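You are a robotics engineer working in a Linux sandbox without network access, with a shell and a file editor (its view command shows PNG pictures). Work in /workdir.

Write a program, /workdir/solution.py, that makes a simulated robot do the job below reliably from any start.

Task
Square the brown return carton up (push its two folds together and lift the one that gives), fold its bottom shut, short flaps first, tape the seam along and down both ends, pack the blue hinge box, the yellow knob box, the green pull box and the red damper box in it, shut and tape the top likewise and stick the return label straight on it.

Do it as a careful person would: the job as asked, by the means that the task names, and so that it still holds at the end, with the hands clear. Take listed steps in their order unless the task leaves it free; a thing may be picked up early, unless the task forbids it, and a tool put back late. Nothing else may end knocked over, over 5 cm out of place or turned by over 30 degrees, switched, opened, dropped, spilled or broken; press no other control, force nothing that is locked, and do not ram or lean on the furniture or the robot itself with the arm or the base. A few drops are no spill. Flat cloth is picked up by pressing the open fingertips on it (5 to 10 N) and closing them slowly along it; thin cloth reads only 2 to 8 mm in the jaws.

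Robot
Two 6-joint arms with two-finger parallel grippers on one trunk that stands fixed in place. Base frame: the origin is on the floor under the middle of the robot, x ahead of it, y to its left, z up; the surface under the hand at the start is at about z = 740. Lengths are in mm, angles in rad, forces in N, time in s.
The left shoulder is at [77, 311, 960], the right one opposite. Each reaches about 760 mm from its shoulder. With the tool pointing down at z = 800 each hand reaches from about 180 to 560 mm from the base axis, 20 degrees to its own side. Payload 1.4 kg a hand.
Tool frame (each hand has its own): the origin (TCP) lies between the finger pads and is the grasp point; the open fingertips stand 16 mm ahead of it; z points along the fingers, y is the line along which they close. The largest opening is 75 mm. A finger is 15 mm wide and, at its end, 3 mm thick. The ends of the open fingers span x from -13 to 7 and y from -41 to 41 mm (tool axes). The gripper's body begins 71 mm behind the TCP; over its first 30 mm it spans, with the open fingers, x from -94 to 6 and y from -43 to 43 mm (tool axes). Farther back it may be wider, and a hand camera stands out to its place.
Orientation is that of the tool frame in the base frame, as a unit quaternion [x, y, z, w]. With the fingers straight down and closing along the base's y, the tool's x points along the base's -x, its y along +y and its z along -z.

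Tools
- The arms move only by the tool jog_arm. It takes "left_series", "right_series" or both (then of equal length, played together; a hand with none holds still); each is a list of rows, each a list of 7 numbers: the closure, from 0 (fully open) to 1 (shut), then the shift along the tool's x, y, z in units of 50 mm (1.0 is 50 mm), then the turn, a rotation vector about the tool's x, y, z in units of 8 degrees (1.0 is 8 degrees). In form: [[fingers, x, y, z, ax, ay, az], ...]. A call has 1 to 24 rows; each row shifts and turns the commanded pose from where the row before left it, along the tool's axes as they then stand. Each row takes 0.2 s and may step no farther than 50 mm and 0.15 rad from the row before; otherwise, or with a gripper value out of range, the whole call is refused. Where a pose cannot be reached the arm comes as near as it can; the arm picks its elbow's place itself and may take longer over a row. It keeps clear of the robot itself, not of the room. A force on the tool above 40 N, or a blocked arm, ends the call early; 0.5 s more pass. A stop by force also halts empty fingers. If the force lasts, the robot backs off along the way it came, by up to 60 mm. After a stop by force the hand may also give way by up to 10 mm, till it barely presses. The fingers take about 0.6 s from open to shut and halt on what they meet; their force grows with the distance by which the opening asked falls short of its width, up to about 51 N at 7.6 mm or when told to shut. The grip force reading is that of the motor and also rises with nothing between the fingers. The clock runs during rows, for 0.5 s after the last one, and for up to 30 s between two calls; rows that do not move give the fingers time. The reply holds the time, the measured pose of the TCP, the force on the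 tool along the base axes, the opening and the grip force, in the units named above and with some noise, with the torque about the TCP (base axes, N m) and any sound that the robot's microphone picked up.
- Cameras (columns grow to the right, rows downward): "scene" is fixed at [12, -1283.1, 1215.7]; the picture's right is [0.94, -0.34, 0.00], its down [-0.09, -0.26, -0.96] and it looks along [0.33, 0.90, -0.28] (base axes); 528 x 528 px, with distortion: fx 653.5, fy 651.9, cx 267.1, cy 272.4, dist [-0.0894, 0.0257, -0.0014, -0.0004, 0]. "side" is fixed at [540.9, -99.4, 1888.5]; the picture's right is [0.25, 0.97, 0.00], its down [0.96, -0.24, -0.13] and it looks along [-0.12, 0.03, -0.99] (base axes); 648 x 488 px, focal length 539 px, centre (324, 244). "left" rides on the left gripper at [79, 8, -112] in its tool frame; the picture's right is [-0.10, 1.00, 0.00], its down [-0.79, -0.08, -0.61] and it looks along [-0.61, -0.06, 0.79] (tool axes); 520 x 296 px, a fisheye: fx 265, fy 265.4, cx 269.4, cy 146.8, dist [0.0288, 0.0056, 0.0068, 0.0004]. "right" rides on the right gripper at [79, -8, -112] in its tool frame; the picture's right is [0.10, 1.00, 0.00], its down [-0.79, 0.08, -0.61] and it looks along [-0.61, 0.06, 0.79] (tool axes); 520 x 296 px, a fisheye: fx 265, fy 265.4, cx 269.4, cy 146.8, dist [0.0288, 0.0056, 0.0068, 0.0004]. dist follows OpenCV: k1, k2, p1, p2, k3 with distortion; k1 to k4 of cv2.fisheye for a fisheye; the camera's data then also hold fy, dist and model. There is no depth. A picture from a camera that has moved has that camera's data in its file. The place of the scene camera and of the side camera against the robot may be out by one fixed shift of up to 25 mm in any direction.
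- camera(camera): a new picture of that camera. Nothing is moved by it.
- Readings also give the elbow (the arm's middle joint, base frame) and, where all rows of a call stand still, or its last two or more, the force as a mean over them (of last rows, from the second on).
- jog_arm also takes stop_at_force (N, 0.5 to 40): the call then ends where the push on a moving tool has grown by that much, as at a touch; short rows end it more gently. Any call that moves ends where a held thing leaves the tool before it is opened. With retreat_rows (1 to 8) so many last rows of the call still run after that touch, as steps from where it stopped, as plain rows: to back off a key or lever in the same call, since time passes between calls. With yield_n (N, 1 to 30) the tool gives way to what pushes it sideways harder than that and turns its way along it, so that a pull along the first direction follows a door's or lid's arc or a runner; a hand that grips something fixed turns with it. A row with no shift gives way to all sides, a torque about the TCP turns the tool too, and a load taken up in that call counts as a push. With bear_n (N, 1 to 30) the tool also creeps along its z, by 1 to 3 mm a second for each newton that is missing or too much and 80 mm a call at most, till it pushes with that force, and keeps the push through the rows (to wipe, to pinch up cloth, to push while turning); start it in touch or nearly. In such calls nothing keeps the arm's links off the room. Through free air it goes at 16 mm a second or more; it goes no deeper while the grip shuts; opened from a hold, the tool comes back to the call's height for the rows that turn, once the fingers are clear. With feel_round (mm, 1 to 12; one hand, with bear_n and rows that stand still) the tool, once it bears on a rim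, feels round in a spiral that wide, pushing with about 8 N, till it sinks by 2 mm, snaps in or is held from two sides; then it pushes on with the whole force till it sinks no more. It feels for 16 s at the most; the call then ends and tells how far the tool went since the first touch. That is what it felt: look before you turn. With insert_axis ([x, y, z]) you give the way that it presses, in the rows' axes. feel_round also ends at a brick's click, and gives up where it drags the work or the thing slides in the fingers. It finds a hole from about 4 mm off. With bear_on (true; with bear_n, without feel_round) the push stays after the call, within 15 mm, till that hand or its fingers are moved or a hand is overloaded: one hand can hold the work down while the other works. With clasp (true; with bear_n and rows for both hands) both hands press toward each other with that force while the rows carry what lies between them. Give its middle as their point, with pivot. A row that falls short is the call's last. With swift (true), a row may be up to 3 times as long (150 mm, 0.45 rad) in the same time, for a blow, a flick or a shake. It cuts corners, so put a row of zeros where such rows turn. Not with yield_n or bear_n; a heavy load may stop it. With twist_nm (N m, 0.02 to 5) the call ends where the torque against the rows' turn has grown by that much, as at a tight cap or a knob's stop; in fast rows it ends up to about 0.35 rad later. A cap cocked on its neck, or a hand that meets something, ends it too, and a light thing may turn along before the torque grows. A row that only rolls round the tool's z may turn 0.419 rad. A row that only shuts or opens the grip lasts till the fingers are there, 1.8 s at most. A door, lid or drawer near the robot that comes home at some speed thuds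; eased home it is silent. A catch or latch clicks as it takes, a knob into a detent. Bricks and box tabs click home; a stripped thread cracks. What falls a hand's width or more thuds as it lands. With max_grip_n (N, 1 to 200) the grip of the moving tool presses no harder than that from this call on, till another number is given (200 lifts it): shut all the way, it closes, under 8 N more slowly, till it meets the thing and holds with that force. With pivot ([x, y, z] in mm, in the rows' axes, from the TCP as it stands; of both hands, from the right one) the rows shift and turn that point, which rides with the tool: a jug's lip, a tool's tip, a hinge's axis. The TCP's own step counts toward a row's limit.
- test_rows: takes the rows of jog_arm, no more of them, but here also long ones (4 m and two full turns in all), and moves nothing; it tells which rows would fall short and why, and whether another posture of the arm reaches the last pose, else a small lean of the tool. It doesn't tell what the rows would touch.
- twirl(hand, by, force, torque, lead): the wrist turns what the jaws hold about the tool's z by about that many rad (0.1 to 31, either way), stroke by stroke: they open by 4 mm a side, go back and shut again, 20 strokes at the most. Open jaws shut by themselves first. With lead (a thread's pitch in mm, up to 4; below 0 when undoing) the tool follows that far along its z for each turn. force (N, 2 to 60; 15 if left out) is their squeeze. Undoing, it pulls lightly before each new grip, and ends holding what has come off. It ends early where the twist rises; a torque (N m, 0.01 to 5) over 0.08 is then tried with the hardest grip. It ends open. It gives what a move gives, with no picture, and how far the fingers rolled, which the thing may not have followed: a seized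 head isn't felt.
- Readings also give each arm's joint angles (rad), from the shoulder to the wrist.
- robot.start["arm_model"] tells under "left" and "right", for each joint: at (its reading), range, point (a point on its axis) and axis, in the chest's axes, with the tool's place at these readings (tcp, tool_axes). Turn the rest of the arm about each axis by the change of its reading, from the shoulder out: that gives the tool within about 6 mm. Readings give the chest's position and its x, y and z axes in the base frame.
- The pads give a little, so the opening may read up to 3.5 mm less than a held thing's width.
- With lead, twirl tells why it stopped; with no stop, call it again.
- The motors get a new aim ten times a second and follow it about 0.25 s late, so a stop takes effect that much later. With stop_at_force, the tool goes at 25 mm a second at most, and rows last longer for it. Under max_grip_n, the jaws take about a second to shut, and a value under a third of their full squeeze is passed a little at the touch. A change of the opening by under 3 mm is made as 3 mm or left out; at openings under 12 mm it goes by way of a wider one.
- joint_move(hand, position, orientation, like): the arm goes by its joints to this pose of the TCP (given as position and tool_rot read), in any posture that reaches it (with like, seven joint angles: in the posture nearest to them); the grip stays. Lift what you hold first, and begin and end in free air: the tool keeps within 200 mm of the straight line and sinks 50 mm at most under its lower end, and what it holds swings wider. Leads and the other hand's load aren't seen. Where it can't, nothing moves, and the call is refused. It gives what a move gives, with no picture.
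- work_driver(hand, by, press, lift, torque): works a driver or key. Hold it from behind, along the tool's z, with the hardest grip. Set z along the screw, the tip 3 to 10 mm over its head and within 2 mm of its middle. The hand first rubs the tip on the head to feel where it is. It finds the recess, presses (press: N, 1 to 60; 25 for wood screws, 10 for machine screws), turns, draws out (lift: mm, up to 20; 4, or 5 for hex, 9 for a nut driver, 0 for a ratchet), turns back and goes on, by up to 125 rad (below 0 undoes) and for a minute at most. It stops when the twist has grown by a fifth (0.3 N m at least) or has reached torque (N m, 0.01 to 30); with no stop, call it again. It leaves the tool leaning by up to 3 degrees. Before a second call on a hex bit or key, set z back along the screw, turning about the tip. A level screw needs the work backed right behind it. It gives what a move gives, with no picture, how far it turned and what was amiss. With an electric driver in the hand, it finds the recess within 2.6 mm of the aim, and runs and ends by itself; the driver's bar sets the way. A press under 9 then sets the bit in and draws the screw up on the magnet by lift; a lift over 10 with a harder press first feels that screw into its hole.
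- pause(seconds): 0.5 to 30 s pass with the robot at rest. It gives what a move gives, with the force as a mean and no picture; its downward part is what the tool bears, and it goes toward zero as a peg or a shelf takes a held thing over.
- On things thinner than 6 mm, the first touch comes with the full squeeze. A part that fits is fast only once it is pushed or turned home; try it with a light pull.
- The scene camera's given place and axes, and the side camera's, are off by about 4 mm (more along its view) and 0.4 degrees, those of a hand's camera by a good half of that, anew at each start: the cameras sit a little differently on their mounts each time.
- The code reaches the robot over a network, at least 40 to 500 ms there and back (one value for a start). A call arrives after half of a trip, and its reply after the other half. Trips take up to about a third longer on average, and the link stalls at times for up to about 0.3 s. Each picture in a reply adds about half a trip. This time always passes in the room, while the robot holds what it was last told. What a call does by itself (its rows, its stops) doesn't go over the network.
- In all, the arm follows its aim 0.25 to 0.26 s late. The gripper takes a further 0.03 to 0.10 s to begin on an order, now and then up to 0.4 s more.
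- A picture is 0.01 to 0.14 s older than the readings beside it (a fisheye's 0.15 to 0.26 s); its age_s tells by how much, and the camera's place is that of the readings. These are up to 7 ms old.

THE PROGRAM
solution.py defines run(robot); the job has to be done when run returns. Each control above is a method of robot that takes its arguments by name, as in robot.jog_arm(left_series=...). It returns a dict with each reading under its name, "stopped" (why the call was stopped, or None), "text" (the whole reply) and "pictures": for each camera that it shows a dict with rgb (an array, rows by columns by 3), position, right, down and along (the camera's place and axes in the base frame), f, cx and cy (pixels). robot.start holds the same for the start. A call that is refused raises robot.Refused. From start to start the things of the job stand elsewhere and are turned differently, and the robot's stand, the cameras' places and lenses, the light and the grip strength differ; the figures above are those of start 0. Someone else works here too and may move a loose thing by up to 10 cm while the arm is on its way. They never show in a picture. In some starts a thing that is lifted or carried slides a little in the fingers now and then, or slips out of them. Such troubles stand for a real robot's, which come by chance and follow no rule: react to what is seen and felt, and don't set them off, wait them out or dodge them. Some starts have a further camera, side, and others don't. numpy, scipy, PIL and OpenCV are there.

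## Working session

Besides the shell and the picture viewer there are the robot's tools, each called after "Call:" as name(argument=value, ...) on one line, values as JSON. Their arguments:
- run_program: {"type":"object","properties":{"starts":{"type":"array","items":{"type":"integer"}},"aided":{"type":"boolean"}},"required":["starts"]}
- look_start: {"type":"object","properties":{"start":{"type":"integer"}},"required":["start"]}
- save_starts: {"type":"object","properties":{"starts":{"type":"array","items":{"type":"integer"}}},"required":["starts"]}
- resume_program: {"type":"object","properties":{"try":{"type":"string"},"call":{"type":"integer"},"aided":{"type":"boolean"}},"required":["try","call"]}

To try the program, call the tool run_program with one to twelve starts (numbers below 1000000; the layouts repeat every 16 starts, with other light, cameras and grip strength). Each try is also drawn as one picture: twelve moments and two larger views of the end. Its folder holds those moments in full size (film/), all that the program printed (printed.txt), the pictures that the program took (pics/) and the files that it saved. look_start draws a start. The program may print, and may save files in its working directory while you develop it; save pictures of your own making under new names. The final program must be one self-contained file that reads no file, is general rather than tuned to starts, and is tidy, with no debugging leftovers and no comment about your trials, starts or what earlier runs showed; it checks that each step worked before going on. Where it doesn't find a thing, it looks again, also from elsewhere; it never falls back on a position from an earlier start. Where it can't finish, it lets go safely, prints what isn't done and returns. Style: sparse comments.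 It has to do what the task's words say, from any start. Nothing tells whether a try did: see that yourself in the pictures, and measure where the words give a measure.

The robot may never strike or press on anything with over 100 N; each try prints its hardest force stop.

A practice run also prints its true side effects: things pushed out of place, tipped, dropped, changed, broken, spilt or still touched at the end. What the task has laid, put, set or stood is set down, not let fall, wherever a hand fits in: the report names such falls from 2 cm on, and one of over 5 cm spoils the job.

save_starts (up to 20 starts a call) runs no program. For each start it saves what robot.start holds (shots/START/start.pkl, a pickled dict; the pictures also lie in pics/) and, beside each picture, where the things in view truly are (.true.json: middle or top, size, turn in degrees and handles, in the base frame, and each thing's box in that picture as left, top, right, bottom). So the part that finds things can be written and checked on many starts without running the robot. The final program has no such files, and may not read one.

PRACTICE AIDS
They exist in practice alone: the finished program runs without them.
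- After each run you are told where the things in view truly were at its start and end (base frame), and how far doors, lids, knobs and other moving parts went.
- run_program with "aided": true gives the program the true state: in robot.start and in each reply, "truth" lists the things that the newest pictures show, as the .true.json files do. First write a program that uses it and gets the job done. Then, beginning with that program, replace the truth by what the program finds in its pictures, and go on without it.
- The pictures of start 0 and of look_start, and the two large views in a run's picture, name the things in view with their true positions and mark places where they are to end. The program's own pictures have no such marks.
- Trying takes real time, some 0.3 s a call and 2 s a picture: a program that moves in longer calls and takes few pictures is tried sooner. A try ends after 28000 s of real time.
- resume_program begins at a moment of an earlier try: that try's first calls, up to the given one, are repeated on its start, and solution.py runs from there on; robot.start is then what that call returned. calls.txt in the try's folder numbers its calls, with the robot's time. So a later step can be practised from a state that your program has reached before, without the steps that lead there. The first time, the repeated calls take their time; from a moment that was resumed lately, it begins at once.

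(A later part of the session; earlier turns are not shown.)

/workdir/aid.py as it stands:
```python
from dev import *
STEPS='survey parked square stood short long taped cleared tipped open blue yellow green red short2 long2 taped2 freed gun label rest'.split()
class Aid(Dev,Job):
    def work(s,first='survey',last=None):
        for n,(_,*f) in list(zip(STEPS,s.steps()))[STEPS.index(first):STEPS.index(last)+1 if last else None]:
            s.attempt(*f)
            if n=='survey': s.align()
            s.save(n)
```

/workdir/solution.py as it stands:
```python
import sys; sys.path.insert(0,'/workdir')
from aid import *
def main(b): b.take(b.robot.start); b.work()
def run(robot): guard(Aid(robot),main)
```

Call:
run_program(starts=[149,150,151,152,153,154,155,156,157,158,159,160], aided=true)

```text
start 149: the program ran to its end; ended at 2263 s after 1273 calls; force stops 0; side effects: none; picture: runs/142_start149/film.png
truly, at the start (base frame, mm): blue hinge box middle [472.0, 442.0, 759.0], turned 97.0 degrees; brown return carton inside top [423.0, 134.0, 818.0], turned -88.0 degrees; yellow knob box middle [338.0, 335.0, 759.0], turned 26.0 degrees; green pull box middle [653.0, 244.0, 755.0], turned 67.0 degrees; red damper box middle [328.0, 497.0, 754.0], turned -33.0 degrees; return label middle [412.0, -404.0, 815.0], turned -74.0 degrees; brown return carton back bottom flap middle [384.0, -17.0, 751.0], turned to 0.0 degrees (shut 90.0, open 0.0); brown return carton right bottom flap middle [389.0, -52.0, 744.0], turned to -0.0 degrees (shut 90.0, open 0.0); brown return carton left bottom flap middle [382.0, 168.0, 748.0], turned to 0.0 degrees (shut 90.0, open 0.0); brown return carton front bottom flap middle [379.0, 133.0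, 742.0], turned to 0.0 degrees (shut 90.0, open 0.0); brown return carton back wall middle [473.0, -14.0, 751.0], turned to 178.0 degrees (shut 90.0, open 0.0); brown return carton right wall middle [474.0, -49.0, 744.0], turned to 2.0 degrees (shut 90.0, open 0.0); brown return carton left wall middle [467.0, 171.0, 748.0], turned to 2.0 degrees (shut 90.0, open 0.0); brown return carton left top flap middle [552.0, 174.0, 748.0], turned to 0.0 degrees (shut 90.0, open 0.0); brown return carton back top flap middle [562.0, -11.0, 751.0], turned to 0.0 degrees (shut 90.0, open 0.0); brown return carton front top flap middle [557.0, 139.0, 742.0], turned to 0.0 degrees (shut 90.0, open 0.0)
truly, at the end (base frame, mm): brown return carton middle [505.0, 22.0, 792.0], turned -89.0 degrees; blue hinge box middle [464.0, 36.0, 765.0], turned -92.0 degrees; brown return carton inside top [428.0, 20.0, 748.0], turned -89.0 degrees; yellow knob box middle [473.0, 34.0, 803.0], turned -91.0 degrees; green pull box middle [394.0, 36.0, 762.0], turned 91.0 degrees; red damper box middle [399.0, 37.0, 791.0], turned 91.0 degrees; return label middle [394.0, 25.0, 845.0], turned 1.0 degrees; label feeder middle [437.0, -397.0, 777.0], turned -74.0 degrees; brown return carton left wall middle [426.0, 135.0, 792.0], turned to 92.1 degrees (shut 90.0, open 0.0); brown return carton left top flap middle [425.0, 97.0, 839.0], turned to 89.9 degrees (shut 90.0, open 0.0); red tape gun middle [515.0, -195.0, 769.0], turned 5.0 degrees; brown return carton right wall middle [430.0, -89.0, 792.0], turned to 92.1 degrees (shut 90.0, open 0.0)
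truly, parts that move: brown return carton back bottom flap turns from 90 (shut) to 0 (open) degrees: 0 at the start, -9.9 to 90.5 on the way, 90 at the end; brown return carton right bottom flap turns from 90 (shut) to 0 (open) degrees: -0 at the start, -0 to 154.1 on the way, 89.7 at the end; brown return carton left bottom flap turns from 90 (shut) to 0 (open) degrees: 0 at the start, 0 to 154.1 on the way, 89.7 at the end; brown return carton front bottom flap turns from 90 (shut) to 0 (open) degrees: 0 at the start, -1.1 to 90.4 on the way, 90 at the end; brown return carton back wall turns from 90 (shut) to 0 (open) degrees: 178 at the start, 46.5 to 178 on the way, 87.9 at the end; brown return carton right wall turns from 90 (shut) to 0 (open) degrees: 2 at the start, 2 to 133.5 on the way, 92.1 at the end; brown return carton left wall turns from 90 (shut) to 0 (open) degrees: 2 at the start, 2 to 133.5 on the way, 92.1 at the end; brown return carton left top flap turns from 90 (shut) to 0 (open) degrees: 0 at the start, -2.3 to 100.9 on the way, 89.9 at the end

start 150: the program ran to its end; ended at 2627 s after 1349 calls; force stops 0; side effects: none; picture: runs/142_start150/film.png
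truly, at the start (base frame, mm): brown return carton middle [421.0, 267.0, 742.0], turned -86.0 degrees; blue hinge box middle [695.0, 253.0, 759.0], turned -84.0 degrees; brown return carton inside top [377.0, 264.0, 818.0], turned -86.0 degrees; yellow knob box middle [387.0, 462.0, 759.0], turned 8.0 degrees; green pull box middle [488.0, 476.0, 755.0], turned 85.0 degrees; red damper box middle [632.0, 503.0, 754.0], turned 7.0 degrees; return label middle [472.0, -346.0, 815.0], turned -71.0 degrees; brown return carton left bottom flap middle [334.0, 296.0, 748.0], turned to 0.0 degrees (shut 90.0, open 0.0); brown return carton right bottom flap middle [350.0, 76.0, 744.0], turned to -0.0 degrees (shut 90.0, open 0.0); brown return carton back bottom flap middle [344.0, 111.0, 751.0], turned to 0.0 degrees (shut 90.0, open 0.0); brown return carton left wall middle [419.0, 302.0, 748.0], turned to 2.0 degrees (shut 90.0, open 0.0); brown return carton front bottom flap middle [333.0, 261.0, 742.0], turned to 0.0 degrees (shut 90.0, open 0.0); brown return carton back wall middle [432.0, 118.0, 751.0], turned to 178.0 degrees (shut 90.0, open 0.0); brown return carton left top flap middle [503.0, 308.0, 748.0], turned to 0.0 degrees (shut 90.0, open 0.0); brown return carton front top flap middle [510.0, 274.0, 742.0], turned to 0.0 degrees (shut 90.0, open 0.0); brown return carton back top flap middle [521.0, 124.0, 751.0], turned to 0.0 degrees (shut 90.0, open 0.0)
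truly, at the end (base frame, mm): blue hinge box middle [467.0, 132.0, 766.0], turned 90.0 degrees; brown return carton inside top [432.0, 119.0, 748.0], turned -88.0 degrees; yellow knob box middle [476.0, 135.0, 804.0], turned -90.0 degrees; green pull box middle [397.0, 137.0, 762.0], turned -88.0 degrees; red damper box middle [400.0, 132.0, 791.0], turned -88.0 degrees; return label middle [397.0, 116.0, 845.0], turned 1.0 degrees; label feeder middle [496.0, -337.0, 777.0], turned -71.0 degrees; brown return carton left wall middle [429.0, 231.0, 792.0], turned to 90.6 degrees (shut 90.0, open 0.0); brown return carton left top flap middle [429.0, 193.0, 839.0], turned to 89.9 degrees (shut 90.0, open 0.0); brown return carton back top flap middle [393.0, 119.0, 843.0], turned to 90.2 degrees (shut 90.0, open 0.0); brown return carton left bottom flap middle [429.0, 193.0, 745.0], turned to 89.7 degrees (shut 90.0, open 0.0); brown return carton back wall middle [355.0, 118.0, 792.0], turned to 89.4 degrees (shut 90.0, open 0.0); brown return carton front top flap middle [471.0, 120.0, 843.0], turned to 90.2 degrees (shut 90.0, open 0.0); brown return carton back bottom flap middle [393.0, 119.0, 742.0], turned to 90.0 degrees (shut 90.0, open 0.0)
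truly, parts that move: brown return carton left bottom flap turns from 90 (shut) to 0 (open) degrees: 0 at the start, 0 to 154.5 on the way, 89.7 at the end; brown return carton right bottom flap turns from 90 (shut) to 0 (open) degrees: -0 at the start, -0 to 154 on the way, 89.7 at the end; brown return carton back bottom flap turns from 90 (shut) to 0 (open) degrees: 0 at the start, -10 to 90.7 on the way, 90 at the end; brown return carton left wall turns from 90 (shut) to 0 (open) degrees: 2 at the start, 2 to 134.1 on the way, 90.6 at the end; brown return carton front bottom flap turns from 90 (shut) to 0 (open) degrees: 0 at the start, -0.7 to 90.6 on the way, 90 at the end; brown return carton back wall turns from 90 (shut) to 0 (open) degrees: 178 at the start, 45.9 to 178 on the way, 89.4 at the end; brown return carton left top flap turns from 90 (shut) to 0 (open) degrees: 0 at the start, -5 to 101 on the way, 89.9 at the end; brown return carton front top flap turns from 90 (shut) to 0 (open) degrees: 0 at the start, -6.5 to 90.4 on the way, 90.2 at the end

start 151: the program ran to its end; ended at 2284 s after 1359 calls; force stops 0; side effects: none; picture: runs/142_start151/film.png
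truly, at the start (base frame, mm): brown return carton middle [379.0, 83.0, 742.0], turned -79.0 degrees; blue hinge box middle [249.0, 327.0, 759.0], turned -96.0 degrees; brown return carton inside top [335.0, 74.0, 818.0], turned -79.0 degrees; yellow knob box middle [352.0, 354.0, 759.0], turned -150.0 degrees; green pull box middle [617.0, 332.0, 755.0], turned 133.0 degrees; red damper box middle [488.0, 337.0, 754.0], turned -85.0 degrees; return label middle [504.0, -416.0, 815.0], turned -109.0 degrees; brown return carton back bottom flap middle [320.0, -81.0, 751.0], turned to 0.0 degrees (shut 90.0, open 0.0); brown return carton front bottom flap middle [291.0, 66.0, 742.0], turned to 0.0 degrees (shut 90.0, open 0.0); brown return carton left bottom flap middle [288.0, 101.0, 748.0], turned to 0.0 degrees (shut 90.0, open 0.0); brown return carton back wall middle [408.0, -64.0, 751.0], turned to 178.0 degrees (shut 90.0, open 0.0); brown return carton left wall middle [372.0, 117.0, 748.0], turned to 2.0 degrees (shut 90.0, open 0.0); brown return carton back top flap middle [495.0, -47.0, 751.0], turned to 0.0 degrees (shut 90.0, open 0.0); brown return carton front top flap middle [466.0, 100.0, 742.0], turned to 0.0 degrees (shut 90.0, open 0.0); brown return carton left top flap middle [455.0, 134.0, 748.0], turned to 0.0 degrees (shut 90.0, open 0.0); red tape gun middle [501.0, -260.0, 769.0], turned 6.0 degrees
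truly, at the end (base frame, mm): brown return carton middle [518.0, -23.0, 792.0], turned -90.0 degrees; blue hinge box middle [475.0, -7.0, 765.0], turned 89.0 degrees; brown return carton inside top [441.0, -23.0, 748.0], turned -90.0 degrees; yellow knob box middle [483.0, -5.0, 803.0], turned 90.0 degrees; green pull box middle [406.0, -7.0, 762.0], turned 91.0 degrees; red damper box middle [411.0, -7.0, 791.0], turned 90.0 degrees; return label middle [408.0, -28.0, 845.0], turned -2.0 degrees; label feeder middle [528.0, -425.0, 777.0], turned -109.0 degrees; red tape gun middle [501.0, -261.0, 769.0], turned 6.0 degrees; brown return carton right wall middle [441.0, -135.0, 792.0], turned to 90.1 degrees (shut 90.0, open 0.0); brown return carton right top flap middle [441.0, -97.0, 837.0], turned to 93.8 degrees (shut 90.0, open 0.0); brown return carton left wall middle [441.0, 89.0, 792.0], turned to 90.1 degrees (shut 90.0, open 0.0)
truly, parts that move: brown return carton back bottom flap turns from 90 (shut) to 0 (open) degrees: 0 at the start, -11.2 to 90.7 on the way, 90 at the end; brown return carton front bottom flap turns from 90 (shut) to 0 (open) degrees: 0 at the start, -0.9 to 90.8 on the way, 90 at the end; brown return carton left bottom flap turns from 90 (shut) to 0 (open) degrees: 0 at the start, 0 to 154.9 on the way, 89.7 at the end; brown return carton back wall turns from 90 (shut) to 0 (open) degrees: 178 at the start, 45 to 178 on the way, 89.9 at the end; brown return carton left wall turns from 90 (shut) to 0 (open) degrees: 2 at the start, 2 to 135 on the way, 90.1 at the end; brown return carton back top flap turns from 90 (shut) to 0 (open) degrees: 0 at the start, -0.7 to 90.4 on the way, 90.2 at the end; brown return carton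 front top flap turns from 90 (shut) to 0 (open) degrees: 0 at the start, -8.9 to 90.4 on the way, 90.2 at the end; brown return carton left top flap turns from 90 (shut) to 0 (open) degrees: 0 at the start, -5.5 to 100.8 on the way, 89.9 at the end

start 152: the program ran to its end; ended at 2319 s after 1317 calls; force stops 0; side effects: none; picture: runs/142_start152/film.png
truly, at the start (base frame, mm): brown return carton middle [334.0, 90.0, 742.0], turned -95.0 degrees; blue hinge box middle [233.0, 290.0, 759.0], turned 31.0 degrees; brown return carton inside top [289.0, 93.0, 818.0], turned -95.0 degrees; yellow knob box middle [366.0, 355.0, 759.0], turned 124.0 degrees; green pull box middle [541.0, 288.0, 755.0], turned 21.0 degrees; red damper box middle [639.0, 393.0, 754.0], turned -53.0 degrees; return label middle [466.0, -446.0, 815.0], turned -100.0 degrees; brown return carton back bottom flap middle [233.0, -52.0, 751.0], turned to 0.0 degrees (shut 90.0, open 0.0); brown return carton back wall middle [321.0, -60.0, 751.0], turned to 178.0 degrees (shut 90.0, open 0.0); brown return carton front bottom flap middle [245.0, 97.0, 742.0], turned to 0.0 degrees (shut 90.0, open 0.0); brown return carton left bottom flap middle [252.0, 132.0, 748.0], turned to 0.0 degrees (shut 90.0, open 0.0); brown return carton left wall middle [337.0, 125.0, 748.0], turned to 2.0 degrees (shut 90.0, open 0.0); brown return carton back top flap middle [410.0, -67.0, 751.0], turned to 0.0 degrees (shut 90.0, open 0.0); brown return carton front top flap middle [422.0, 82.0, 742.0], turned to 0.0 degrees (shut 90.0, open 0.0); brown return carton left top flap middle [421.0, 117.0, 748.0], turned to 0.0 degrees (shut 90.0, open 0.0); red tape gun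 middle [411.0, -288.0, 769.0], turned -2.0 degrees
truly, at the end (base frame, mm): brown return carton middle [502.0, -26.0, 792.0], turned -90.0 degrees; blue hinge box middle [465.0, -11.0, 765.0], turned -92.0 degrees; brown return carton inside top [425.0, -26.0, 748.0], turned -90.0 degrees; yellow knob box middle [475.0, -20.0, 803.0], turned -90.0 degrees; green pull box middle [393.0, -8.0, 762.0], turned -90.0 degrees; red damper box middle [393.0, -8.0, 791.0], turned -90.0 degrees; return label middle [392.0, -25.0, 845.0], turned -2.0 degrees; label feeder middle [492.0, -450.0, 777.0], turned -100.0 degrees; red tape gun middle [408.0, -286.0, 769.0], turned -2.0 degrees; brown return carton right wall middle [424.0, -135.0, 792.0], turned to 91.7 degrees (shut 90.0, open 0.0); brown return carton right top flap middle [426.0, -97.0, 837.0], turned to 93.9 degrees (shut 90.0, open 0.0); brown return carton left wall middle [426.0, 89.0, 792.0], turned to 91.7 degrees (shut 90.0, open 0.0)
truly, parts that move: brown return carton back bottom flap turns from 90 (shut) to 0 (open) degrees: 0 at the start, -11.1 to 90.5 on the way, 90 at the end; brown return carton back wall turns from 90 (shut) to 0 (open) degrees: 178 at the start, 45 to 178 on the way, 88.3 at the end; brown return carton front bottom flap turns from 90 (shut) to 0 (open) degrees: 0 at the start, -1 to 90.5 on the way, 90 at the end; brown return carton left bottom flap turns from 90 (shut) to 0 (open) degrees: 0 at the start, 0 to 154.3 on the way, 89.7 at the end; brown return carton left wall turns from 90 (shut) to 0 (open) degrees: 2 at the start, 2 to 135 on the way, 91.7 at the end; brown return carton back top flap turns from 90 (shut) to 0 (open) degrees: 0 at the start, -1.1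 to 90.4 on the way, 90.2 at the end; brown return carton front top flap turns from 90 (shut) to 0 (open) degrees: 0 at the start, -11.9 to 90.4 on the way, 90.2 at the end; brown return carton left top flap turns from 90 (shut) to 0 (open) degrees: 0 at the start, -4 to 100.8 on the way, 89.9 at the end

start 153: the program ran to its end; ended at 2321 s after 1343 calls; force stops 0; side effects: none; picture: runs/142_start153/film.png
truly, at the start (base frame, mm): brown return carton middle [465.0, 133.0, 742.0], turned -2.0 degrees; blue hinge box middle [600.0, 519.0, 759.0], turned -106.0 degrees; brown return carton inside top [464.0, 88.0, 818.0], turned -2.0 degrees; yellow knob box middle [451.0, 505.0, 759.0], turned 176.0 degrees; green pull box middle [532.0, 364.0, 755.0], turned -153.0 degrees; red damper box middle [316.0, 469.0, 754.0], turned -67.0 degrees; return label middle [445.0, -322.0, 815.0], turned -108.0 degrees; label feeder middle [470.0, -330.0, 777.0], turned -108.0 degrees; red tape gun middle [539.0, -117.0, 769.0], turned 12.0 degrees
truly, at the end (base frame, mm): brown return carton middle [513.0, 81.0, 792.0], turned -99.0 degrees; blue hinge box middle [479.0, 101.0, 766.0], turned 77.0 degrees; brown return carton inside top [437.0, 93.0, 748.0], turned -99.0 degrees; yellow knob box middle [484.0, 105.0, 804.0], turned 78.0 degrees; green pull box middle [405.0, 112.0, 762.0], turned 82.0 degrees; red damper box middle [410.0, 113.0, 791.0], turned 82.0 degrees; return label middle [405.0, 100.0, 845.0], turned -9.0 degrees; label feeder middle [470.0, -330.0, 777.0], turned -108.0 degrees; brown return carton left wall middle [455.0, 206.0, 792.0], turned to 92.3 degrees (shut 90.0, open 0.0); brown return carton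 left top flap middle [447.0, 169.0, 839.0], turned to 89.9 degrees (shut 90.0, open 0.0); brown return carton back top flap middle [400.0, 105.0, 843.0], turned to 90.2 degrees (shut 90.0, open 0.0); brown return carton back wall middle [362.0, 111.0, 792.0], turned to 87.7 degrees (shut 90.0, open 0.0); brown return carton left bottom flap middle [447.0, 169.0, 745.0], turned to 89.7 degrees (shut 90.0, open 0.0); brown return carton front top flap middle [475.0, 87.0, 843.0], turned to 90.2 degrees (shut 90.0, open 0.0); brown return carton back bottom flap middle [400.0, 105.0, 742.0], turned to 90.0 degrees (shut 90.0, open 0.0)
truly, parts that move: brown return carton left top flap turns from 90 (shut) to 0 (open) degrees: 0 at the start, -2.2 to 101 on the way, 89.9 at the end; brown return carton front top flap turns from 90 (shut) to 0 (open) degrees: 0 at the start, -8.8 to 90.4 on the way, 90.2 at the end; brown return carton left wall turns from 90 (shut) to 0 (open) degrees: 2 at the start, 2 to 134.2 on the way, 92.3 at the end; brown return carton back top flap turns from 90 (shut) to 0 (open) degrees: 0 at the start, -1 to 90.4 on the way, 90.2 at the end; brown return carton right top flap turns from 90 (shut) to 0 (open) degrees: -0 at the start, -0.1 to 154.5 on the way, 93.9 at the end; brown return carton back wall turns from 90 (shut) to 0 (open) degrees: 178 at the start, 45.8 to 178 on the way, 87.7 at the end; brown return carton left bottom flap turns from 90 (shut) to 0 (open) degrees: 0 at the start, 0 to 154.8 on the way, 89.7 at the end; brown return carton front bottom flap turns from 90 (shut) to 0 (open) degrees: 0 at the start, -0.9 to 90.5 on the way, 90 at the end

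start 154: the program ran to its end; ended at 2214 s after 1372 calls; force stops 0; side effects: none; picture: runs/142_start154/film.png
truly, at the start (base frame, mm): brown return carton middle [416.0, 11.0, 742.0], turned -95.0 degrees; blue hinge box middle [383.0, 306.0, 759.0], turned 113.0 degrees; brown return carton inside top [371.0, 15.0, 818.0], turned -95.0 degrees; yellow knob box middle [424.0, 434.0, 759.0], turned 30.0 degrees; green pull box middle [517.0, 305.0, 755.0], turned 124.0 degrees; red damper box middle [265.0, 289.0, 754.0], turned 118.0 degrees; return label middle [461.0, -487.0, 815.0], turned -78.0 degrees; brown return carton back bottom flap middle [314.0, -130.0, 751.0], turned to 0.0 degrees (shut 90.0, open 0.0); brown return carton back wall middle [402.0, -138.0, 751.0], turned to 178.0 degrees (shut 90.0, open 0.0); brown return carton front bottom flap middle [327.0, 19.0, 742.0], turned to 0.0 degrees (shut 90.0, open 0.0); brown return carton left bottom flap middle [334.0, 54.0, 748.0], turned to 0.0 degrees (shut 90.0, open 0.0); brown return carton left wall middle [419.0, 46.0, 748.0], turned to 2.0 degrees (shut 90.0, open 0.0); brown return carton back top flap middle [491.0, -146.0, 751.0], turned to 0.0 degrees (shut 90.0, open 0.0); brown return carton front top flap middle [504.0, 3.0, 742.0], turned to 0.0 degrees (shut 90.0, open 0.0); brown return carton left top flap middle [504.0, 39.0, 748.0], turned to 0.0 degrees (shut 90.0, open 0.0); red tape gun middle [470.0, -325.0, 769.0], turned 0.0 degrees
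truly, at the end (base frame, mm): brown return carton middle [517.0, -15.0, 792.0], turned -90.0 degrees; blue hinge box middle [475.0, 0.0, 765.0], turned -91.0 degrees; brown return carton inside top [440.0, -14.0, 748.0], turned -90.0 degrees; yellow knob box middle [484.0, -2.0, 803.0], turned -91.0 degrees; green pull box middle [406.0, -2.0, 762.0], turned 90.0 degrees; red damper box middle [409.0, -2.0, 791.0], turned 89.0 degrees; return label middle [408.0, -17.0, 845.0], turned -2.0 degrees; label feeder middle [486.0, -481.0, 777.0], turned -78.0 degrees; red tape gun middle [465.0, -326.0, 769.0], turned 0.0 degrees; brown return carton right wall middle [439.0, -125.0, 792.0], turned to 91.2 degrees (shut 90.0, open 0.0); brown return carton right top flap middle [440.0, -87.0, 837.0], turned to 93.7 degrees (shut 90.0, open 0.0); brown return carton left wall middle [440.0, 99.0, 792.0], turned to 91.2 degrees (shut 90.0, open 0.0)
truly, parts that move: brown return carton back bottom flap turns from 90 (shut) to 0 (open) degrees: 0 at the start, -11 to 90.7 on the way, 90 at the end; brown return carton back wall turns from 90 (shut) to 0 (open) degrees: 178 at the start, 45 to 178 on the way, 88.8 at the end; brown return carton front bottom flap turns from 90 (shut) to 0 (open) degrees: 0 at the start, -1.1 to 90.6 on the way, 90 at the end; brown return carton left bottom flap turns from 90 (shut) to 0 (open) degrees: 0 at the start, 0 to 154.5 on the way, 89.7 at the end; brown return carton left wall turns from 90 (shut) to 0 (open) degrees: 2 at the start, 2 to 135 on the way, 91.2 at the end; brown return carton back top flap turns from 90 (shut) to 0 (open) degrees: 0 at the start, -0.8 to 90.4 on the way, 90.2 at the end; brown return carton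 front top flap turns from 90 (shut) to 0 (open) degrees: 0 at the start, -11 to 90.4 on the way, 90.2 at the end; brown return carton left top flap turns from 90 (shut) to 0 (open) degrees: 0 at the start, -2.7 to 101 on the way, 89.9 at the end

start 155: the program ran to its end; ended at 2256 s after 1284 calls; force stops 0; side effects: none; picture: runs/142_start155/film.png
truly, at the start (base frame, mm): brown return carton middle [375.0, 206.0, 742.0], turned -87.0 degrees; blue hinge box middle [298.0, 419.0, 759.0], turned 133.0 degrees; brown return carton inside top [331.0, 203.0, 818.0], turned -87.0 degrees; yellow knob box middle [240.0, 539.0, 759.0], turned -160.0 degrees; green pull box middle [542.0, 427.0, 755.0], turned 2.0 degrees; red damper box middle [452.0, 587.0, 754.0], turned 148.0 degrees; return label middle [508.0, -347.0, 815.0], turned -61.0 degrees; brown return carton back bottom flap middle [295.0, 51.0, 751.0], turned to 0.0 degrees (shut 90.0, open 0.0); brown return carton back wall middle [384.0, 56.0, 751.0], turned to 178.0 degrees (shut 90.0, open 0.0); brown return carton front bottom flap middle [287.0, 200.0, 742.0], turned to 0.0 degrees (shut 90.0, open 0.0); brown return carton back top flap middle [473.0, 61.0, 751.0], turned to 0.0 degrees (shut 90.0, open 0.0); brown return carton left bottom flap middle [289.0, 236.0, 748.0], turned to 0.0 degrees (shut 90.0, open 0.0); red tape gun middle [405.0, -160.0, 769.0], turned 7.0 degrees; brown return carton left wall middle [373.0, 241.0, 748.0], turned to 2.0 degrees (shut 90.0, open 0.0); brown return carton front top flap middle [464.0, 211.0, 742.0], turned to 0.0 degrees (shut 90.0, open 0.0); brown return carton left top flap middle [458.0, 246.0, 748.0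], turned to 0.0 degrees (shut 90.0, open 0.0)
truly, at the end (base frame, mm): brown return carton middle [521.0, 81.0, 792.0], turned -91.0 degrees; blue hinge box middle [481.0, 95.0, 765.0], turned -91.0 degrees; brown return carton inside top [444.0, 81.0, 748.0], turned -91.0 degrees; yellow knob box middle [494.0, 83.0, 802.0], turned 89.0 degrees; green pull box middle [411.0, 98.0, 762.0], turned -90.0 degrees; red damper box middle [414.0, 96.0, 791.0], turned -90.0 degrees; return label middle [414.0, 85.0, 845.0], turned -1.0 degrees; label feeder middle [530.0, -335.0, 777.0], turned -61.0 degrees; brown return carton left wall middle [445.0, 194.0, 792.0], turned to 90.6 degrees (shut 90.0, open 0.0); brown return carton left top flap middle [444.0, 156.0, 839.0], turned to 89.9 degrees (shut 90.0, open 0.0); red tape gun middle [402.0, -158.0, 769.0], turned 7.0 degrees; brown return carton left bottom flap middle [444.0, 156.0, 745.0], turned to 89.7 degrees (shut 90.0, open 0.0); brown return carton back top flap middle [406.0, 84.0, 843.0], turned to 90.2 degrees (shut 90.0, open 0.0); brown return carton back wall middle [367.0, 84.0, 792.0], turned to 89.4 degrees (shut 90.0, open 0.0)
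truly, parts that move: brown return carton back bottom flap turns from 90 (shut) to 0 (open) degrees: 0 at the start, -10.7 to 90.6 on the way, 90 at the end; brown return carton back wall turns from 90 (shut) to 0 (open) degrees: 178 at the start, 46.6 to 178 on the way, 89.4 at the end; brown return carton front bottom flap turns from 90 (shut) to 0 (open) degrees: 0 at the start, -0.9 to 90.5 on the way, 90 at the end; brown return carton back top flap turns from 90 (shut) to 0 (open) degrees: 0 at the start, -1.2 to 90.4 on the way, 90.2 at the end; brown return carton left bottom flap turns from 90 (shut) to 0 (open) degrees: 0 at the start, 0 to 154 on the way, 89.7 at the end; brown return carton left wall turns from 90 (shut) to 0 (open) degrees: 2 at the start, 2 to 133.4 on the way, 90.6 at the end; brown return carton front top flap turns from 90 (shut) to 0 (open) degrees: 0 at the start, -7.4 to 90.4 on the way, 90.2 at the end; brown return carton left top flap turns from 90 (shut) to 0 (open) degrees: 0 at the start, -4.7 to 100.8 on the way, 89.9 at the end

start 156: the program ran to its end; ended at 2223 s after 1329 calls; force stops 0; side effects: none; picture: runs/142_start156/film.png
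truly, at the start (base frame, mm): brown return carton middle [430.0, 133.0, 742.0], turned -94.0 degrees; blue hinge box middle [457.0, 318.0, 759.0], turned 5.0 degrees; brown return carton inside top [386.0, 137.0, 818.0], turned -94.0 degrees; yellow knob box middle [555.0, 435.0, 759.0], turned 135.0 degrees; green pull box middle [685.0, 58.0, 755.0], turned -119.0 degrees; red damper box middle [673.0, 280.0, 754.0], turned -76.0 degrees; return label middle [547.0, -405.0, 815.0], turned -90.0 degrees; brown return carton left bottom flap middle [348.0, 175.0, 748.0], turned to 0.0 degrees (shut 90.0, open 0.0); brown return carton back bottom flap middle [330.0, -9.0, 751.0], turned to 0.0 degrees (shut 90.0, open 0.0); brown return carton right bottom flap middle [331.0, -45.0, 744.0], turned to -0.0 degrees (shut 90.0, open 0.0); brown return carton left wall middle [433.0, 168.0, 748.0], turned to 2.0 degrees (shut 90.0, open 0.0); brown return carton front bottom flap middle [341.0, 140.0, 742.0], turned to 0.0 degrees (shut 90.0, open 0.0); brown return carton back wall middle [418.0, -16.0, 751.0], turned to 178.0 degrees (shut 90.0, open 0.0); brown return carton left top flap middle [517.0, 162.0, 748.0], turned to 0.0 degrees (shut 90.0, open 0.0); brown return carton front top flap middle [519.0, 126.0, 742.0], turned to 0.0 degrees (shut 90.0, open 0.0); brown return carton back top flap middle [507.0, -23.0, 751.0], turned to 0.0 degrees (shut 90.0, open 0.0)
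truly, at the end (base frame, mm): brown return carton middle [517.0, 20.0, 792.0], turned -90.0 degrees; blue hinge box middle [474.0, 34.0, 765.0], turned -91.0 degrees; brown return carton inside top [440.0, 20.0, 748.0], turned -90.0 degrees; yellow knob box middle [482.0, 39.0, 803.0], turned -91.0 degrees; green pull box middle [408.0, 36.0, 762.0], turned 89.0 degrees; red damper box middle [411.0, 36.0, 791.0], turned 90.0 degrees; return label middle [405.0, 23.0, 845.0], turned -2.0 degrees; label feeder middle [573.0, -404.0, 777.0], turned -90.0 degrees; brown return carton left wall middle [440.0, 134.0, 792.0], turned to 91.5 degrees (shut 90.0, open 0.0); brown return carton left top flap middle [439.0, 96.0, 839.0], turned to 89.9 degrees (shut 90.0, open 0.0); brown return carton right wall middle [439.0, -90.0, 792.0], turned to 91.5 degrees (shut 90.0, open 0.0); red tape gun middle [543.0, -201.0, 769.0], turned 24.0 degrees
truly, parts that move: brown return carton left bottom flap turns from 90 (shut) to 0 (open) degrees: 0 at the start, 0 to 154.3 on the way, 89.7 at the end; brown return carton back bottom flap turns from 90 (shut) to 0 (open) degrees: 0 at the start, -9.9 to 90.5 on the way, 90 at the end; brown return carton right bottom flap turns from 90 (shut) to 0 (open) degrees: -0 at the start, -0.1 to 154.4 on the way, 89.7 at the end; brown return carton left wall turns from 90 (shut) to 0 (open) degrees: 2 at the start, 2 to 135 on the way, 91.5 at the end; brown return carton front bottom flap turns from 90 (shut) to 0 (open) degrees: 0 at the start, -1 to 90.7 on the way, 90 at the end; brown return carton back wall turns from 90 (shut) to 0 (open) degrees: 178 at the start, 45 to 178 on the way, 88.5 at the end; brown return carton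 left top flap turns from 90 (shut) to 0 (open) degrees: 0 at the start, -4.5 to 101 on the way, 89.9 at the end; brown return carton front top flap turns from 90 (shut) to 0 (open) degrees: 0 at the start, -9 to 90.4 on the way, 90.2 at the end

start 157: the program ran to its end; ended at 2449 s after 1304 calls; force stops 0; side effects: none; picture: runs/142_start157/film.png
truly, at the start (base frame, mm): brown return carton middle [371.0, 115.0, 742.0], turned -94.0 degrees; blue hinge box middle [349.0, 321.0, 759.0], turned 55.0 degrees; brown return carton inside top [326.0, 119.0, 818.0], turned -94.0 degrees; yellow knob box middle [324.0, 516.0, 759.0], turned -161.0 degrees; green pull box middle [555.0, 361.0, 755.0], turned 11.0 degrees; red damper box middle [472.0, 525.0, 754.0], turned 67.0 degrees; return label middle [551.0, -436.0, 815.0], turned -65.0 degrees; brown return carton back bottom flap middle [271.0, -27.0, 751.0], turned to 0.0 degrees (shut 90.0, open 0.0); brown return carton front bottom flap middle [282.0, 122.0, 742.0], turned to 0.0 degrees (shut 90.0, open 0.0); brown return carton right bottom flap middle [272.0, -63.0, 744.0], turned to -0.0 degrees (shut 90.0, open 0.0); brown return carton back wall middle [359.0, -34.0, 751.0], turned to 178.0 degrees (shut 90.0, open 0.0); brown return carton left bottom flap middle [289.0, 157.0, 748.0], turned to 0.0 degrees (shut 90.0, open 0.0); brown return carton right wall middle [357.0, -69.0, 744.0], turned to 2.0 degrees (shut 90.0, open 0.0); brown return carton left wall middle [373.0, 150.0, 748.0], turned to 2.0 degrees (shut 90.0, open 0.0); brown return carton back top flap middle [448.0, -41.0, 751.0], turned to 0.0 degrees (shut 90.0, open 0.0); brown return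 carton right top flap middle [441.0, -76.0, 744.0], turned to -0.0 degrees (shut 90.0, open 0.0)
truly, at the end (base frame, mm): brown return carton middle [522.0, -19.0, 792.0], turned -90.0 degrees; blue hinge box middle [479.0, -5.0, 766.0], turned -90.0 degrees; yellow knob box middle [490.0, -3.0, 804.0], turned 89.0 degrees; green pull box middle [411.0, -1.0, 762.0], turned -90.0 degrees; red damper box middle [411.0, -5.0, 791.0], turned -89.0 degrees; return label middle [411.0, -18.0, 845.0], turned -2.0 degrees; label feeder middle [575.0, -425.0, 777.0], turned -65.0 degrees; red tape gun middle [502.0, -263.0, 769.0], turned -4.0 degrees; brown return carton right wall middle [445.0, -129.0, 792.0], turned to 90.8 degrees (shut 90.0, open 0.0); brown return carton right top flap middle [446.0, -91.0, 836.0], turned to 94.2 degrees (shut 90.0, open 0.0); brown return carton left wall middle [445.0, 94.0, 792.0], turned to 90.8 degrees (shut 90.0, open 0.0)
truly, parts that move: brown return carton back bottom flap turns from 90 (shut) to 0 (open) degrees: 0 at the start, -10.1 to 90.6 on the way, 90 at the end; brown return carton front bottom flap turns from 90 (shut) to 0 (open) degrees: 0 at the start, -1 to 90.6 on the way, 90 at the end; brown return carton right bottom flap turns from 90 (shut) to 0 (open) degrees: -0 at the start, -0 to 154.5 on the way, 89.7 at the end; brown return carton back wall turns from 90 (shut) to 0 (open) degrees: 178 at the start, 46 to 178 on the way, 89.2 at the end; brown return carton left bottom flap turns from 90 (shut) to 0 (open) degrees: 0 at the start, 0 to 154.5 on the way, 89.7 at the end; brown return carton right wall turns from 90 (shut) to 0 (open) degrees: 2 at the start, 2 to 134 on the way, 90.8 at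 the end; brown return carton left wall turns from 90 (shut) to 0 (open) degrees: 2 at the start, 2 to 134 on the way, 90.8 at the end; brown return carton back top flap turns from 90 (shut) to 0 (open) degrees: 0 at the start, -1.5 to 90.4 on the way, 90.2 at the end

start 158: the program ran to its end; ended at 2056 s after 1299 calls; force stops 0; side effects: none; picture: runs/142_start158/film.png
truly, at the start (base frame, mm): brown return carton middle [460.0, 101.0, 742.0], turned -102.0 degrees; blue hinge box middle [371.0, 365.0, 759.0], turned -2.0 degrees; brown return carton inside top [416.0, 110.0, 818.0], turned -102.0 degrees; yellow knob box middle [491.0, 294.0, 759.0], turned 118.0 degrees; green pull box middle [617.0, 329.0, 755.0], turned -30.0 degrees; red damper box middle [679.0, 219.0, 754.0], turned 100.0 degrees; return label middle [680.0, -436.0, 815.0], turned -89.0 degrees; brown return carton back bottom flap middle [342.0, -27.0, 751.0], turned to 0.0 degrees (shut 90.0, open 0.0); brown return carton left bottom flap middle [384.0, 153.0, 748.0], turned to 0.0 degrees (shut 90.0, open 0.0); brown return carton front bottom flap middle [373.0, 120.0, 742.0], turned to 0.0 degrees (shut 90.0, open 0.0); brown return carton back wall middle [429.0, -45.0, 751.0], turned to 178.0 degrees (shut 90.0, open 0.0); brown return carton left wall middle [467.0, 136.0, 748.0], turned to 2.0 degrees (shut 90.0, open 0.0); brown return carton left top flap middle [550.0, 118.0, 748.0], turned to 0.0 degrees (shut 90.0, open 0.0); brown return carton back top flap middle [516.0, -64.0, 751.0], turned to 0.0 degrees (shut 90.0, open 0.0); brown return carton front top flap middle [547.0, 83.0, 742.0], turned to 0.0 degrees (shut 90.0,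 open 0.0); red tape gun middle [517.0, -265.0, 769.0], turned 4.0 degrees
truly, at the end (base frame, mm): brown return carton middle [516.0, -22.0, 792.0], turned -91.0 degrees; blue hinge box middle [474.0, -8.0, 765.0], turned -91.0 degrees; yellow knob box middle [483.0, -13.0, 803.0], turned -90.0 degrees; green pull box middle [406.0, -13.0, 762.0], turned -91.0 degrees; red damper box middle [409.0, -11.0, 791.0], turned -90.0 degrees; return label middle [406.0, -22.0, 845.0], turned -1.0 degrees; red tape gun middle [513.0, -268.0, 769.0], turned 4.0 degrees; brown return carton right wall middle [438.0, -133.0, 792.0], turned to 89.9 degrees (shut 90.0, open 0.0); brown return carton right top flap middle [438.0, -95.0, 837.0], turned to 93.9 degrees (shut 90.0, open 0.0); brown return carton left wall middle [440.0, 91.0, 792.0], turned to 89.9 degrees (shut 90.0, open 0.0)
truly, parts that move: brown return carton back bottom flap turns from 90 (shut) to 0 (open) degrees: 0 at the start, -10 to 90.7 on the way, 90 at the end; brown return carton left bottom flap turns from 90 (shut) to 0 (open) degrees: 0 at the start, 0 to 154.5 on the way, 89.7 at the end; brown return carton front bottom flap turns from 90 (shut) to 0 (open) degrees: 0 at the start, -0.9 to 90.8 on the way, 90 at the end; brown return carton back wall turns from 90 (shut) to 0 (open) degrees: 178 at the start, 45.6 to 178 on the way, 90.1 at the end; brown return carton left wall turns from 90 (shut) to 0 (open) degrees: 2 at the start, 2 to 134.4 on the way, 89.9 at the end; brown return carton left top flap turns from 90 (shut) to 0 (open) degrees: 0 at the start, -1.6 to 100.9 on the way, 89.9 at the end; brown return carton back top flap turns from 90 (shut) to 0 (open) degrees: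 0 at the start, -1.3 to 90.5 on the way, 90.2 at the end; brown return carton front top flap turns from 90 (shut) to 0 (open) degrees: 0 at the start, -8.3 to 90.4 on the way, 90.2 at the end

start 159: the program ran to its end; ended at 2450 s after 1365 calls; force stops 0; side effects: none; picture: runs/142_start159/film.png
truly, at the start (base frame, mm): brown return carton middle [440.0, 160.0, 742.0], turned -90.0 degrees; blue hinge box middle [363.0, 513.0, 759.0], turned -101.0 degrees; brown return carton inside top [395.0, 160.0, 818.0], turned -90.0 degrees; yellow knob box middle [456.0, 558.0, 759.0], turned 101.0 degrees; green pull box middle [642.0, 350.0, 755.0], turned -172.0 degrees; red damper box middle [511.0, 418.0, 754.0], turned 86.0 degrees; return label middle [525.0, -355.0, 815.0], turned -90.0 degrees; brown return carton back bottom flap middle [351.0, 10.0, 751.0], turned to 0.0 degrees (shut 90.0, open 0.0); brown return carton right bottom flap middle [355.0, -25.0, 744.0], turned to -0.0 degrees (shut 90.0, open 0.0); brown return carton back wall middle [440.0, 10.0, 751.0], turned to 178.0 degrees (shut 90.0, open 0.0); brown return carton front bottom flap middle [351.0, 160.0, 742.0], turned to 0.0 degrees (shut 90.0, open 0.0); brown return carton left bottom flap middle [355.0, 195.0, 748.0], turned to 0.0 degrees (shut 90.0, open 0.0); brown return carton back top flap middle [529.0, 10.0, 751.0], turned to 0.0 degrees (shut 90.0, open 0.0); brown return carton left wall middle [440.0, 195.0, 748.0], turned to 2.0 degrees (shut 90.0, open 0.0); red tape gun middle [474.0, -206.0, 769.0], turned 10.0 degrees; brown return carton front top flap middle [529.0, 160.0, 742.0], turned to 0.0 degrees (shut 90.0, open 0.0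)
truly, at the end (base frame, mm): brown return carton middle [524.0, 41.0, 792.0], turned -89.0 degrees; blue hinge box middle [482.0, 52.0, 766.0], turned 91.0 degrees; yellow knob box middle [493.0, 57.0, 804.0], turned -88.0 degrees; green pull box middle [412.0, 49.0, 762.0], turned 90.0 degrees; red damper box middle [418.0, 52.0, 791.0], turned -88.0 degrees; return label middle [416.0, 42.0, 845.0], turned 0.0 degrees; label feeder middle [551.0, -355.0, 777.0], turned -90.0 degrees; red tape gun middle [469.0, -205.0, 769.0], turned 11.0 degrees; brown return carton left wall middle [446.0, 153.0, 792.0], turned to 90.8 degrees (shut 90.0, open 0.0); brown return carton left top flap middle [446.0, 115.0, 839.0], turned to 89.9 degrees (shut 90.0, open 0.0); brown return carton left bottom flap middle [446.0, 115.0, 745.0], turned to 89.7 degrees (shut 90.0, open 0.0)
truly, parts that move: brown return carton back bottom flap turns from 90 (shut) to 0 (open) degrees: 0 at the start, -8.6 to 90.6 on the way, 90 at the end; brown return carton right bottom flap turns from 90 (shut) to 0 (open) degrees: -0 at the start, -0 to 153.4 on the way, 89.7 at the end; brown return carton back wall turns from 90 (shut) to 0 (open) degrees: 178 at the start, 48.5 to 178 on the way, 89.2 at the end; brown return carton front bottom flap turns from 90 (shut) to 0 (open) degrees: 0 at the start, -1.5 to 90.6 on the way, 90 at the end; brown return carton left bottom flap turns from 90 (shut) to 0 (open) degrees: 0 at the start, 0 to 153.7 on the way, 89.7 at the end; brown return carton back top flap turns from 90 (shut) to 0 (open) degrees: 0 at the start, -0.6 to 90.4 on the way, 90.2 at the end; brown return carton left wall turns from 90 (shut) to 0 (open) degrees: 2 at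 the start, 2 to 131.5 on the way, 90.8 at the end; brown return carton front top flap turns from 90 (shut) to 0 (open) degrees: 0 at the start, -9.5 to 90.4 on the way, 90.2 at the end

start 160: the program ran to its end; ended at 2591 s after 1384 calls; force stops 0; side effects: none; picture: runs/142_start160/film.png
truly, at the start (base frame, mm): brown return carton middle [417.0, -74.0, 742.0], turned -14.0 degrees; blue hinge box middle [365.0, 320.0, 759.0], turned 141.0 degrees; brown return carton inside top [406.0, -117.0, 818.0], turned -14.0 degrees; yellow knob box middle [632.0, 295.0, 759.0], turned -140.0 degrees; green pull box middle [611.0, 143.0, 755.0], turned -161.0 degrees; red damper box middle [434.0, 185.0, 754.0], turned -39.0 degrees; return label middle [471.0, -536.0, 815.0], turned -78.0 degrees; brown return carton left bottom flap middle [362.0, -148.0, 748.0], turned to 0.0 degrees (shut 90.0, open 0.0); brown return carton front bottom flap middle [395.0, -160.0, 742.0], turned to 0.0 degrees (shut 90.0, open 0.0); brown return carton left wall middle [383.0, -66.0, 748.0], turned to 2.0 degrees (shut 90.0, open 0.0); brown return carton left top flap middle [404.0, 17.0, 748.0], turned to 0.0 degrees (shut 90.0, open 0.0); brown return carton front top flap middle [439.0, 12.0, 742.0], turned to 0.0 degrees (shut 90.0, open 0.0); brown return carton back bottom flap middle [540.0, -197.0, 751.0], turned to 0.0 degrees (shut 90.0, open 0.0); red tape gun middle [468.0, -315.0, 769.0], turned -12.0 degrees; brown return carton back wall middle [562.0, -111.0, 751.0], turned to 178.0 degrees (shut 90.0, open 0.0); brown return carton back top flap middle [584.0, -25.0, 751.0], turned to 0.0 degrees (shut 90.0, open 0.0)
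truly, at the end (base frame, mm): brown return carton middle [517.0, -20.0, 792.0], turned -89.0 degrees; blue hinge box middle [478.0, -8.0, 766.0], turned 89.0 degrees; brown return carton inside top [440.0, -21.0, 748.0], turned -89.0 degrees; yellow knob box middle [485.0, -5.0, 804.0], turned 89.0 degrees; green pull box middle [406.0, -12.0, 762.0], turned 92.0 degrees; red damper box middle [410.0, -8.0, 791.0], turned -89.0 degrees; return label middle [407.0, -25.0, 845.0], turned -2.0 degrees; label feeder middle [496.0, -530.0, 777.0], turned -77.0 degrees; red tape gun middle [465.0, -313.0, 769.0], turned -12.0 degrees; brown return carton right wall middle [442.0, -133.0, 792.0], turned to 90.1 degrees (shut 90.0, open 0.0); brown return carton right top flap middle [442.0, -94.0, 836.0], turned to 94.0 degrees (shut 90.0, open 0.0); brown return carton left wall middle [438.0, 91.0, 792.0], turned to 90.1 degrees (shut 90.0, open 0.0)
truly, parts that move: brown return carton left bottom flap turns from 90 (shut) to 0 (open) degrees: 0 at the start, 0 to 154.6 on the way, 89.7 at the end; brown return carton front bottom flap turns from 90 (shut) to 0 (open) degrees: 0 at the start, -1 to 90.7 on the way, 90 at the end; brown return carton left wall turns from 90 (shut) to 0 (open) degrees: 2 at the start, 2 to 135 on the way, 90.1 at the end; brown return carton left top flap turns from 90 (shut) to 0 (open) degrees: 0 at the start, -1.7 to 101 on the way, 89.9 at the end; brown return carton front top flap turns from 90 (shut) to 0 (open) degrees: 0 at the start, -8.4 to 90.4 on the way, 90.2 at the end; brown return carton back bottom flap turns from 90 (shut) to 0 (open) degrees: 0 at the start, -10.4 to 90.6 on the way, 90 at the end; brown return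 carton back wall turns from 90 (shut) to 0 (open) degrees: 178 at the start, 45 to 178 on the way, 89.9 at the end; brown return carton back top flap turns from 90 (shut) to 0 (open) degrees: 0 at the start, -0.8 to 90.4 on the way, 90.2 at the end
```

```bash
cd /workdir && cp final.py solution.py; for d in runs/142_*; do echo $d $(grep CHECKPOINT $d/log.txt | tail -1) $(grep -o "tape \[.*" $d/log.txt | tr -s ' '); grep "MISS\|TROUBLE\|AGAIN\|stopped\|Error\|lies" $d/log.txt | cut -c1-220; done
```

```text
runs/142_start149 [1273 2262s] CHECKPOINT rest tape [100 100 100] tape [100 100 100]
runs/142_start150 [1349 2627s] CHECKPOINT rest tape [100 100 100] tape [100 100 100]
[1068 2104s] MISS the gun slid in the fingers
runs/142_start151 [1359 2284s] CHECKPOINT rest tape [100 100 100] tape [100 100 100]
[775 1327s] stopped in row 4 (left hand): the held thing left the tool; the commanded pose is now the measured one
[775 1327s] MISS stopped in row 4 (left hand): the held thing left the tool; the commanded pose is now the measured one
[1077 1838s] MISS the gun slid in the fingers
runs/142_start152 [1317 2319s] CHECKPOINT rest tape [100 100 100] tape [100 100 100]
runs/142_start153 [1343 2321s] CHECKPOINT rest tape [100 100 100] tape [100 100 100]
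[681 1234s] stopped in row 4 (left hand): the held thing left the tool; the commanded pose is now the measured one
[681 1234s] MISS stopped in row 4 (left hand): the held thing left the tool; the commanded pose is now the measured one
runs/142_start154 [1372 2214s] CHECKPOINT rest tape [100 100 100] tape [100 100 100]
[387 695s] MISS the gun slid in the fingers
[671 1136s] stopped in row 4 (left hand): the held thing left the tool; the commanded pose is now the measured one
[671 1136s] MISS stopped in row 4 (left hand): the held thing left the tool; the commanded pose is now the measured one
[1088 1787s] MISS the gun slid in the fingers
runs/142_start155 [1284 2256s] CHECKPOINT rest tape [100 100 100] tape [100 100 100]
runs/142_start156 [1329 2223s] CHECKPOINT rest tape [100 100 100] tape [100 100 100]
runs/142_start157 [1304 2449s] CHECKPOINT rest tape [100 100 100] tape [100 100 100]
runs/142_start158 [1299 2056s] CHECKPOINT rest tape [100 100 100] tape [100 100 100]
runs/142_start159 [1365 2450s] CHECKPOINT rest tape [100 100 100] tape [100 100 100]
[663 1236s] stopped in row 6 (left hand): the held thing left the tool; the commanded pose is now the measured one
[663 1236s] MISS stopped in row 6 (left hand): the held thing left the tool; the commanded pose is now the measured one
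[1040 1896s] stopped in row 24 (right hand): the arm was blocked; the commanded pose is now the measured one
[1043 1900s] stopped in row 8 (right hand): the arm was blocked; the commanded pose is now the measured one
[1046 1906s] stopped in row 13 (right hand): the arm was blocked; the commanded pose is now the measured one
[1047 1906s] TROUBLE stopped in row 13 (right hand): the arm was blocked; the commanded pose is now the measured one ['<lambda>', 'tape', 'start_tape', 'handle', 'raise_gun', 'travel']
[1080 1967s] AGAIN stopped in row 13 (right hand): the arm was blocked; the commanded pose is now the measured one
runs/142_start160 [1384 2591s] CHECKPOINT rest tape [100 100 100] tape [100 100 100]
[864 1656s] stopped in row 4 (left hand): the held thing left the tool; the commanded pose is now the measured one
[864 1656s] MISS stopped in row 4 (left hand): the held thing left the tool; the commanded pose is now the measured one
```

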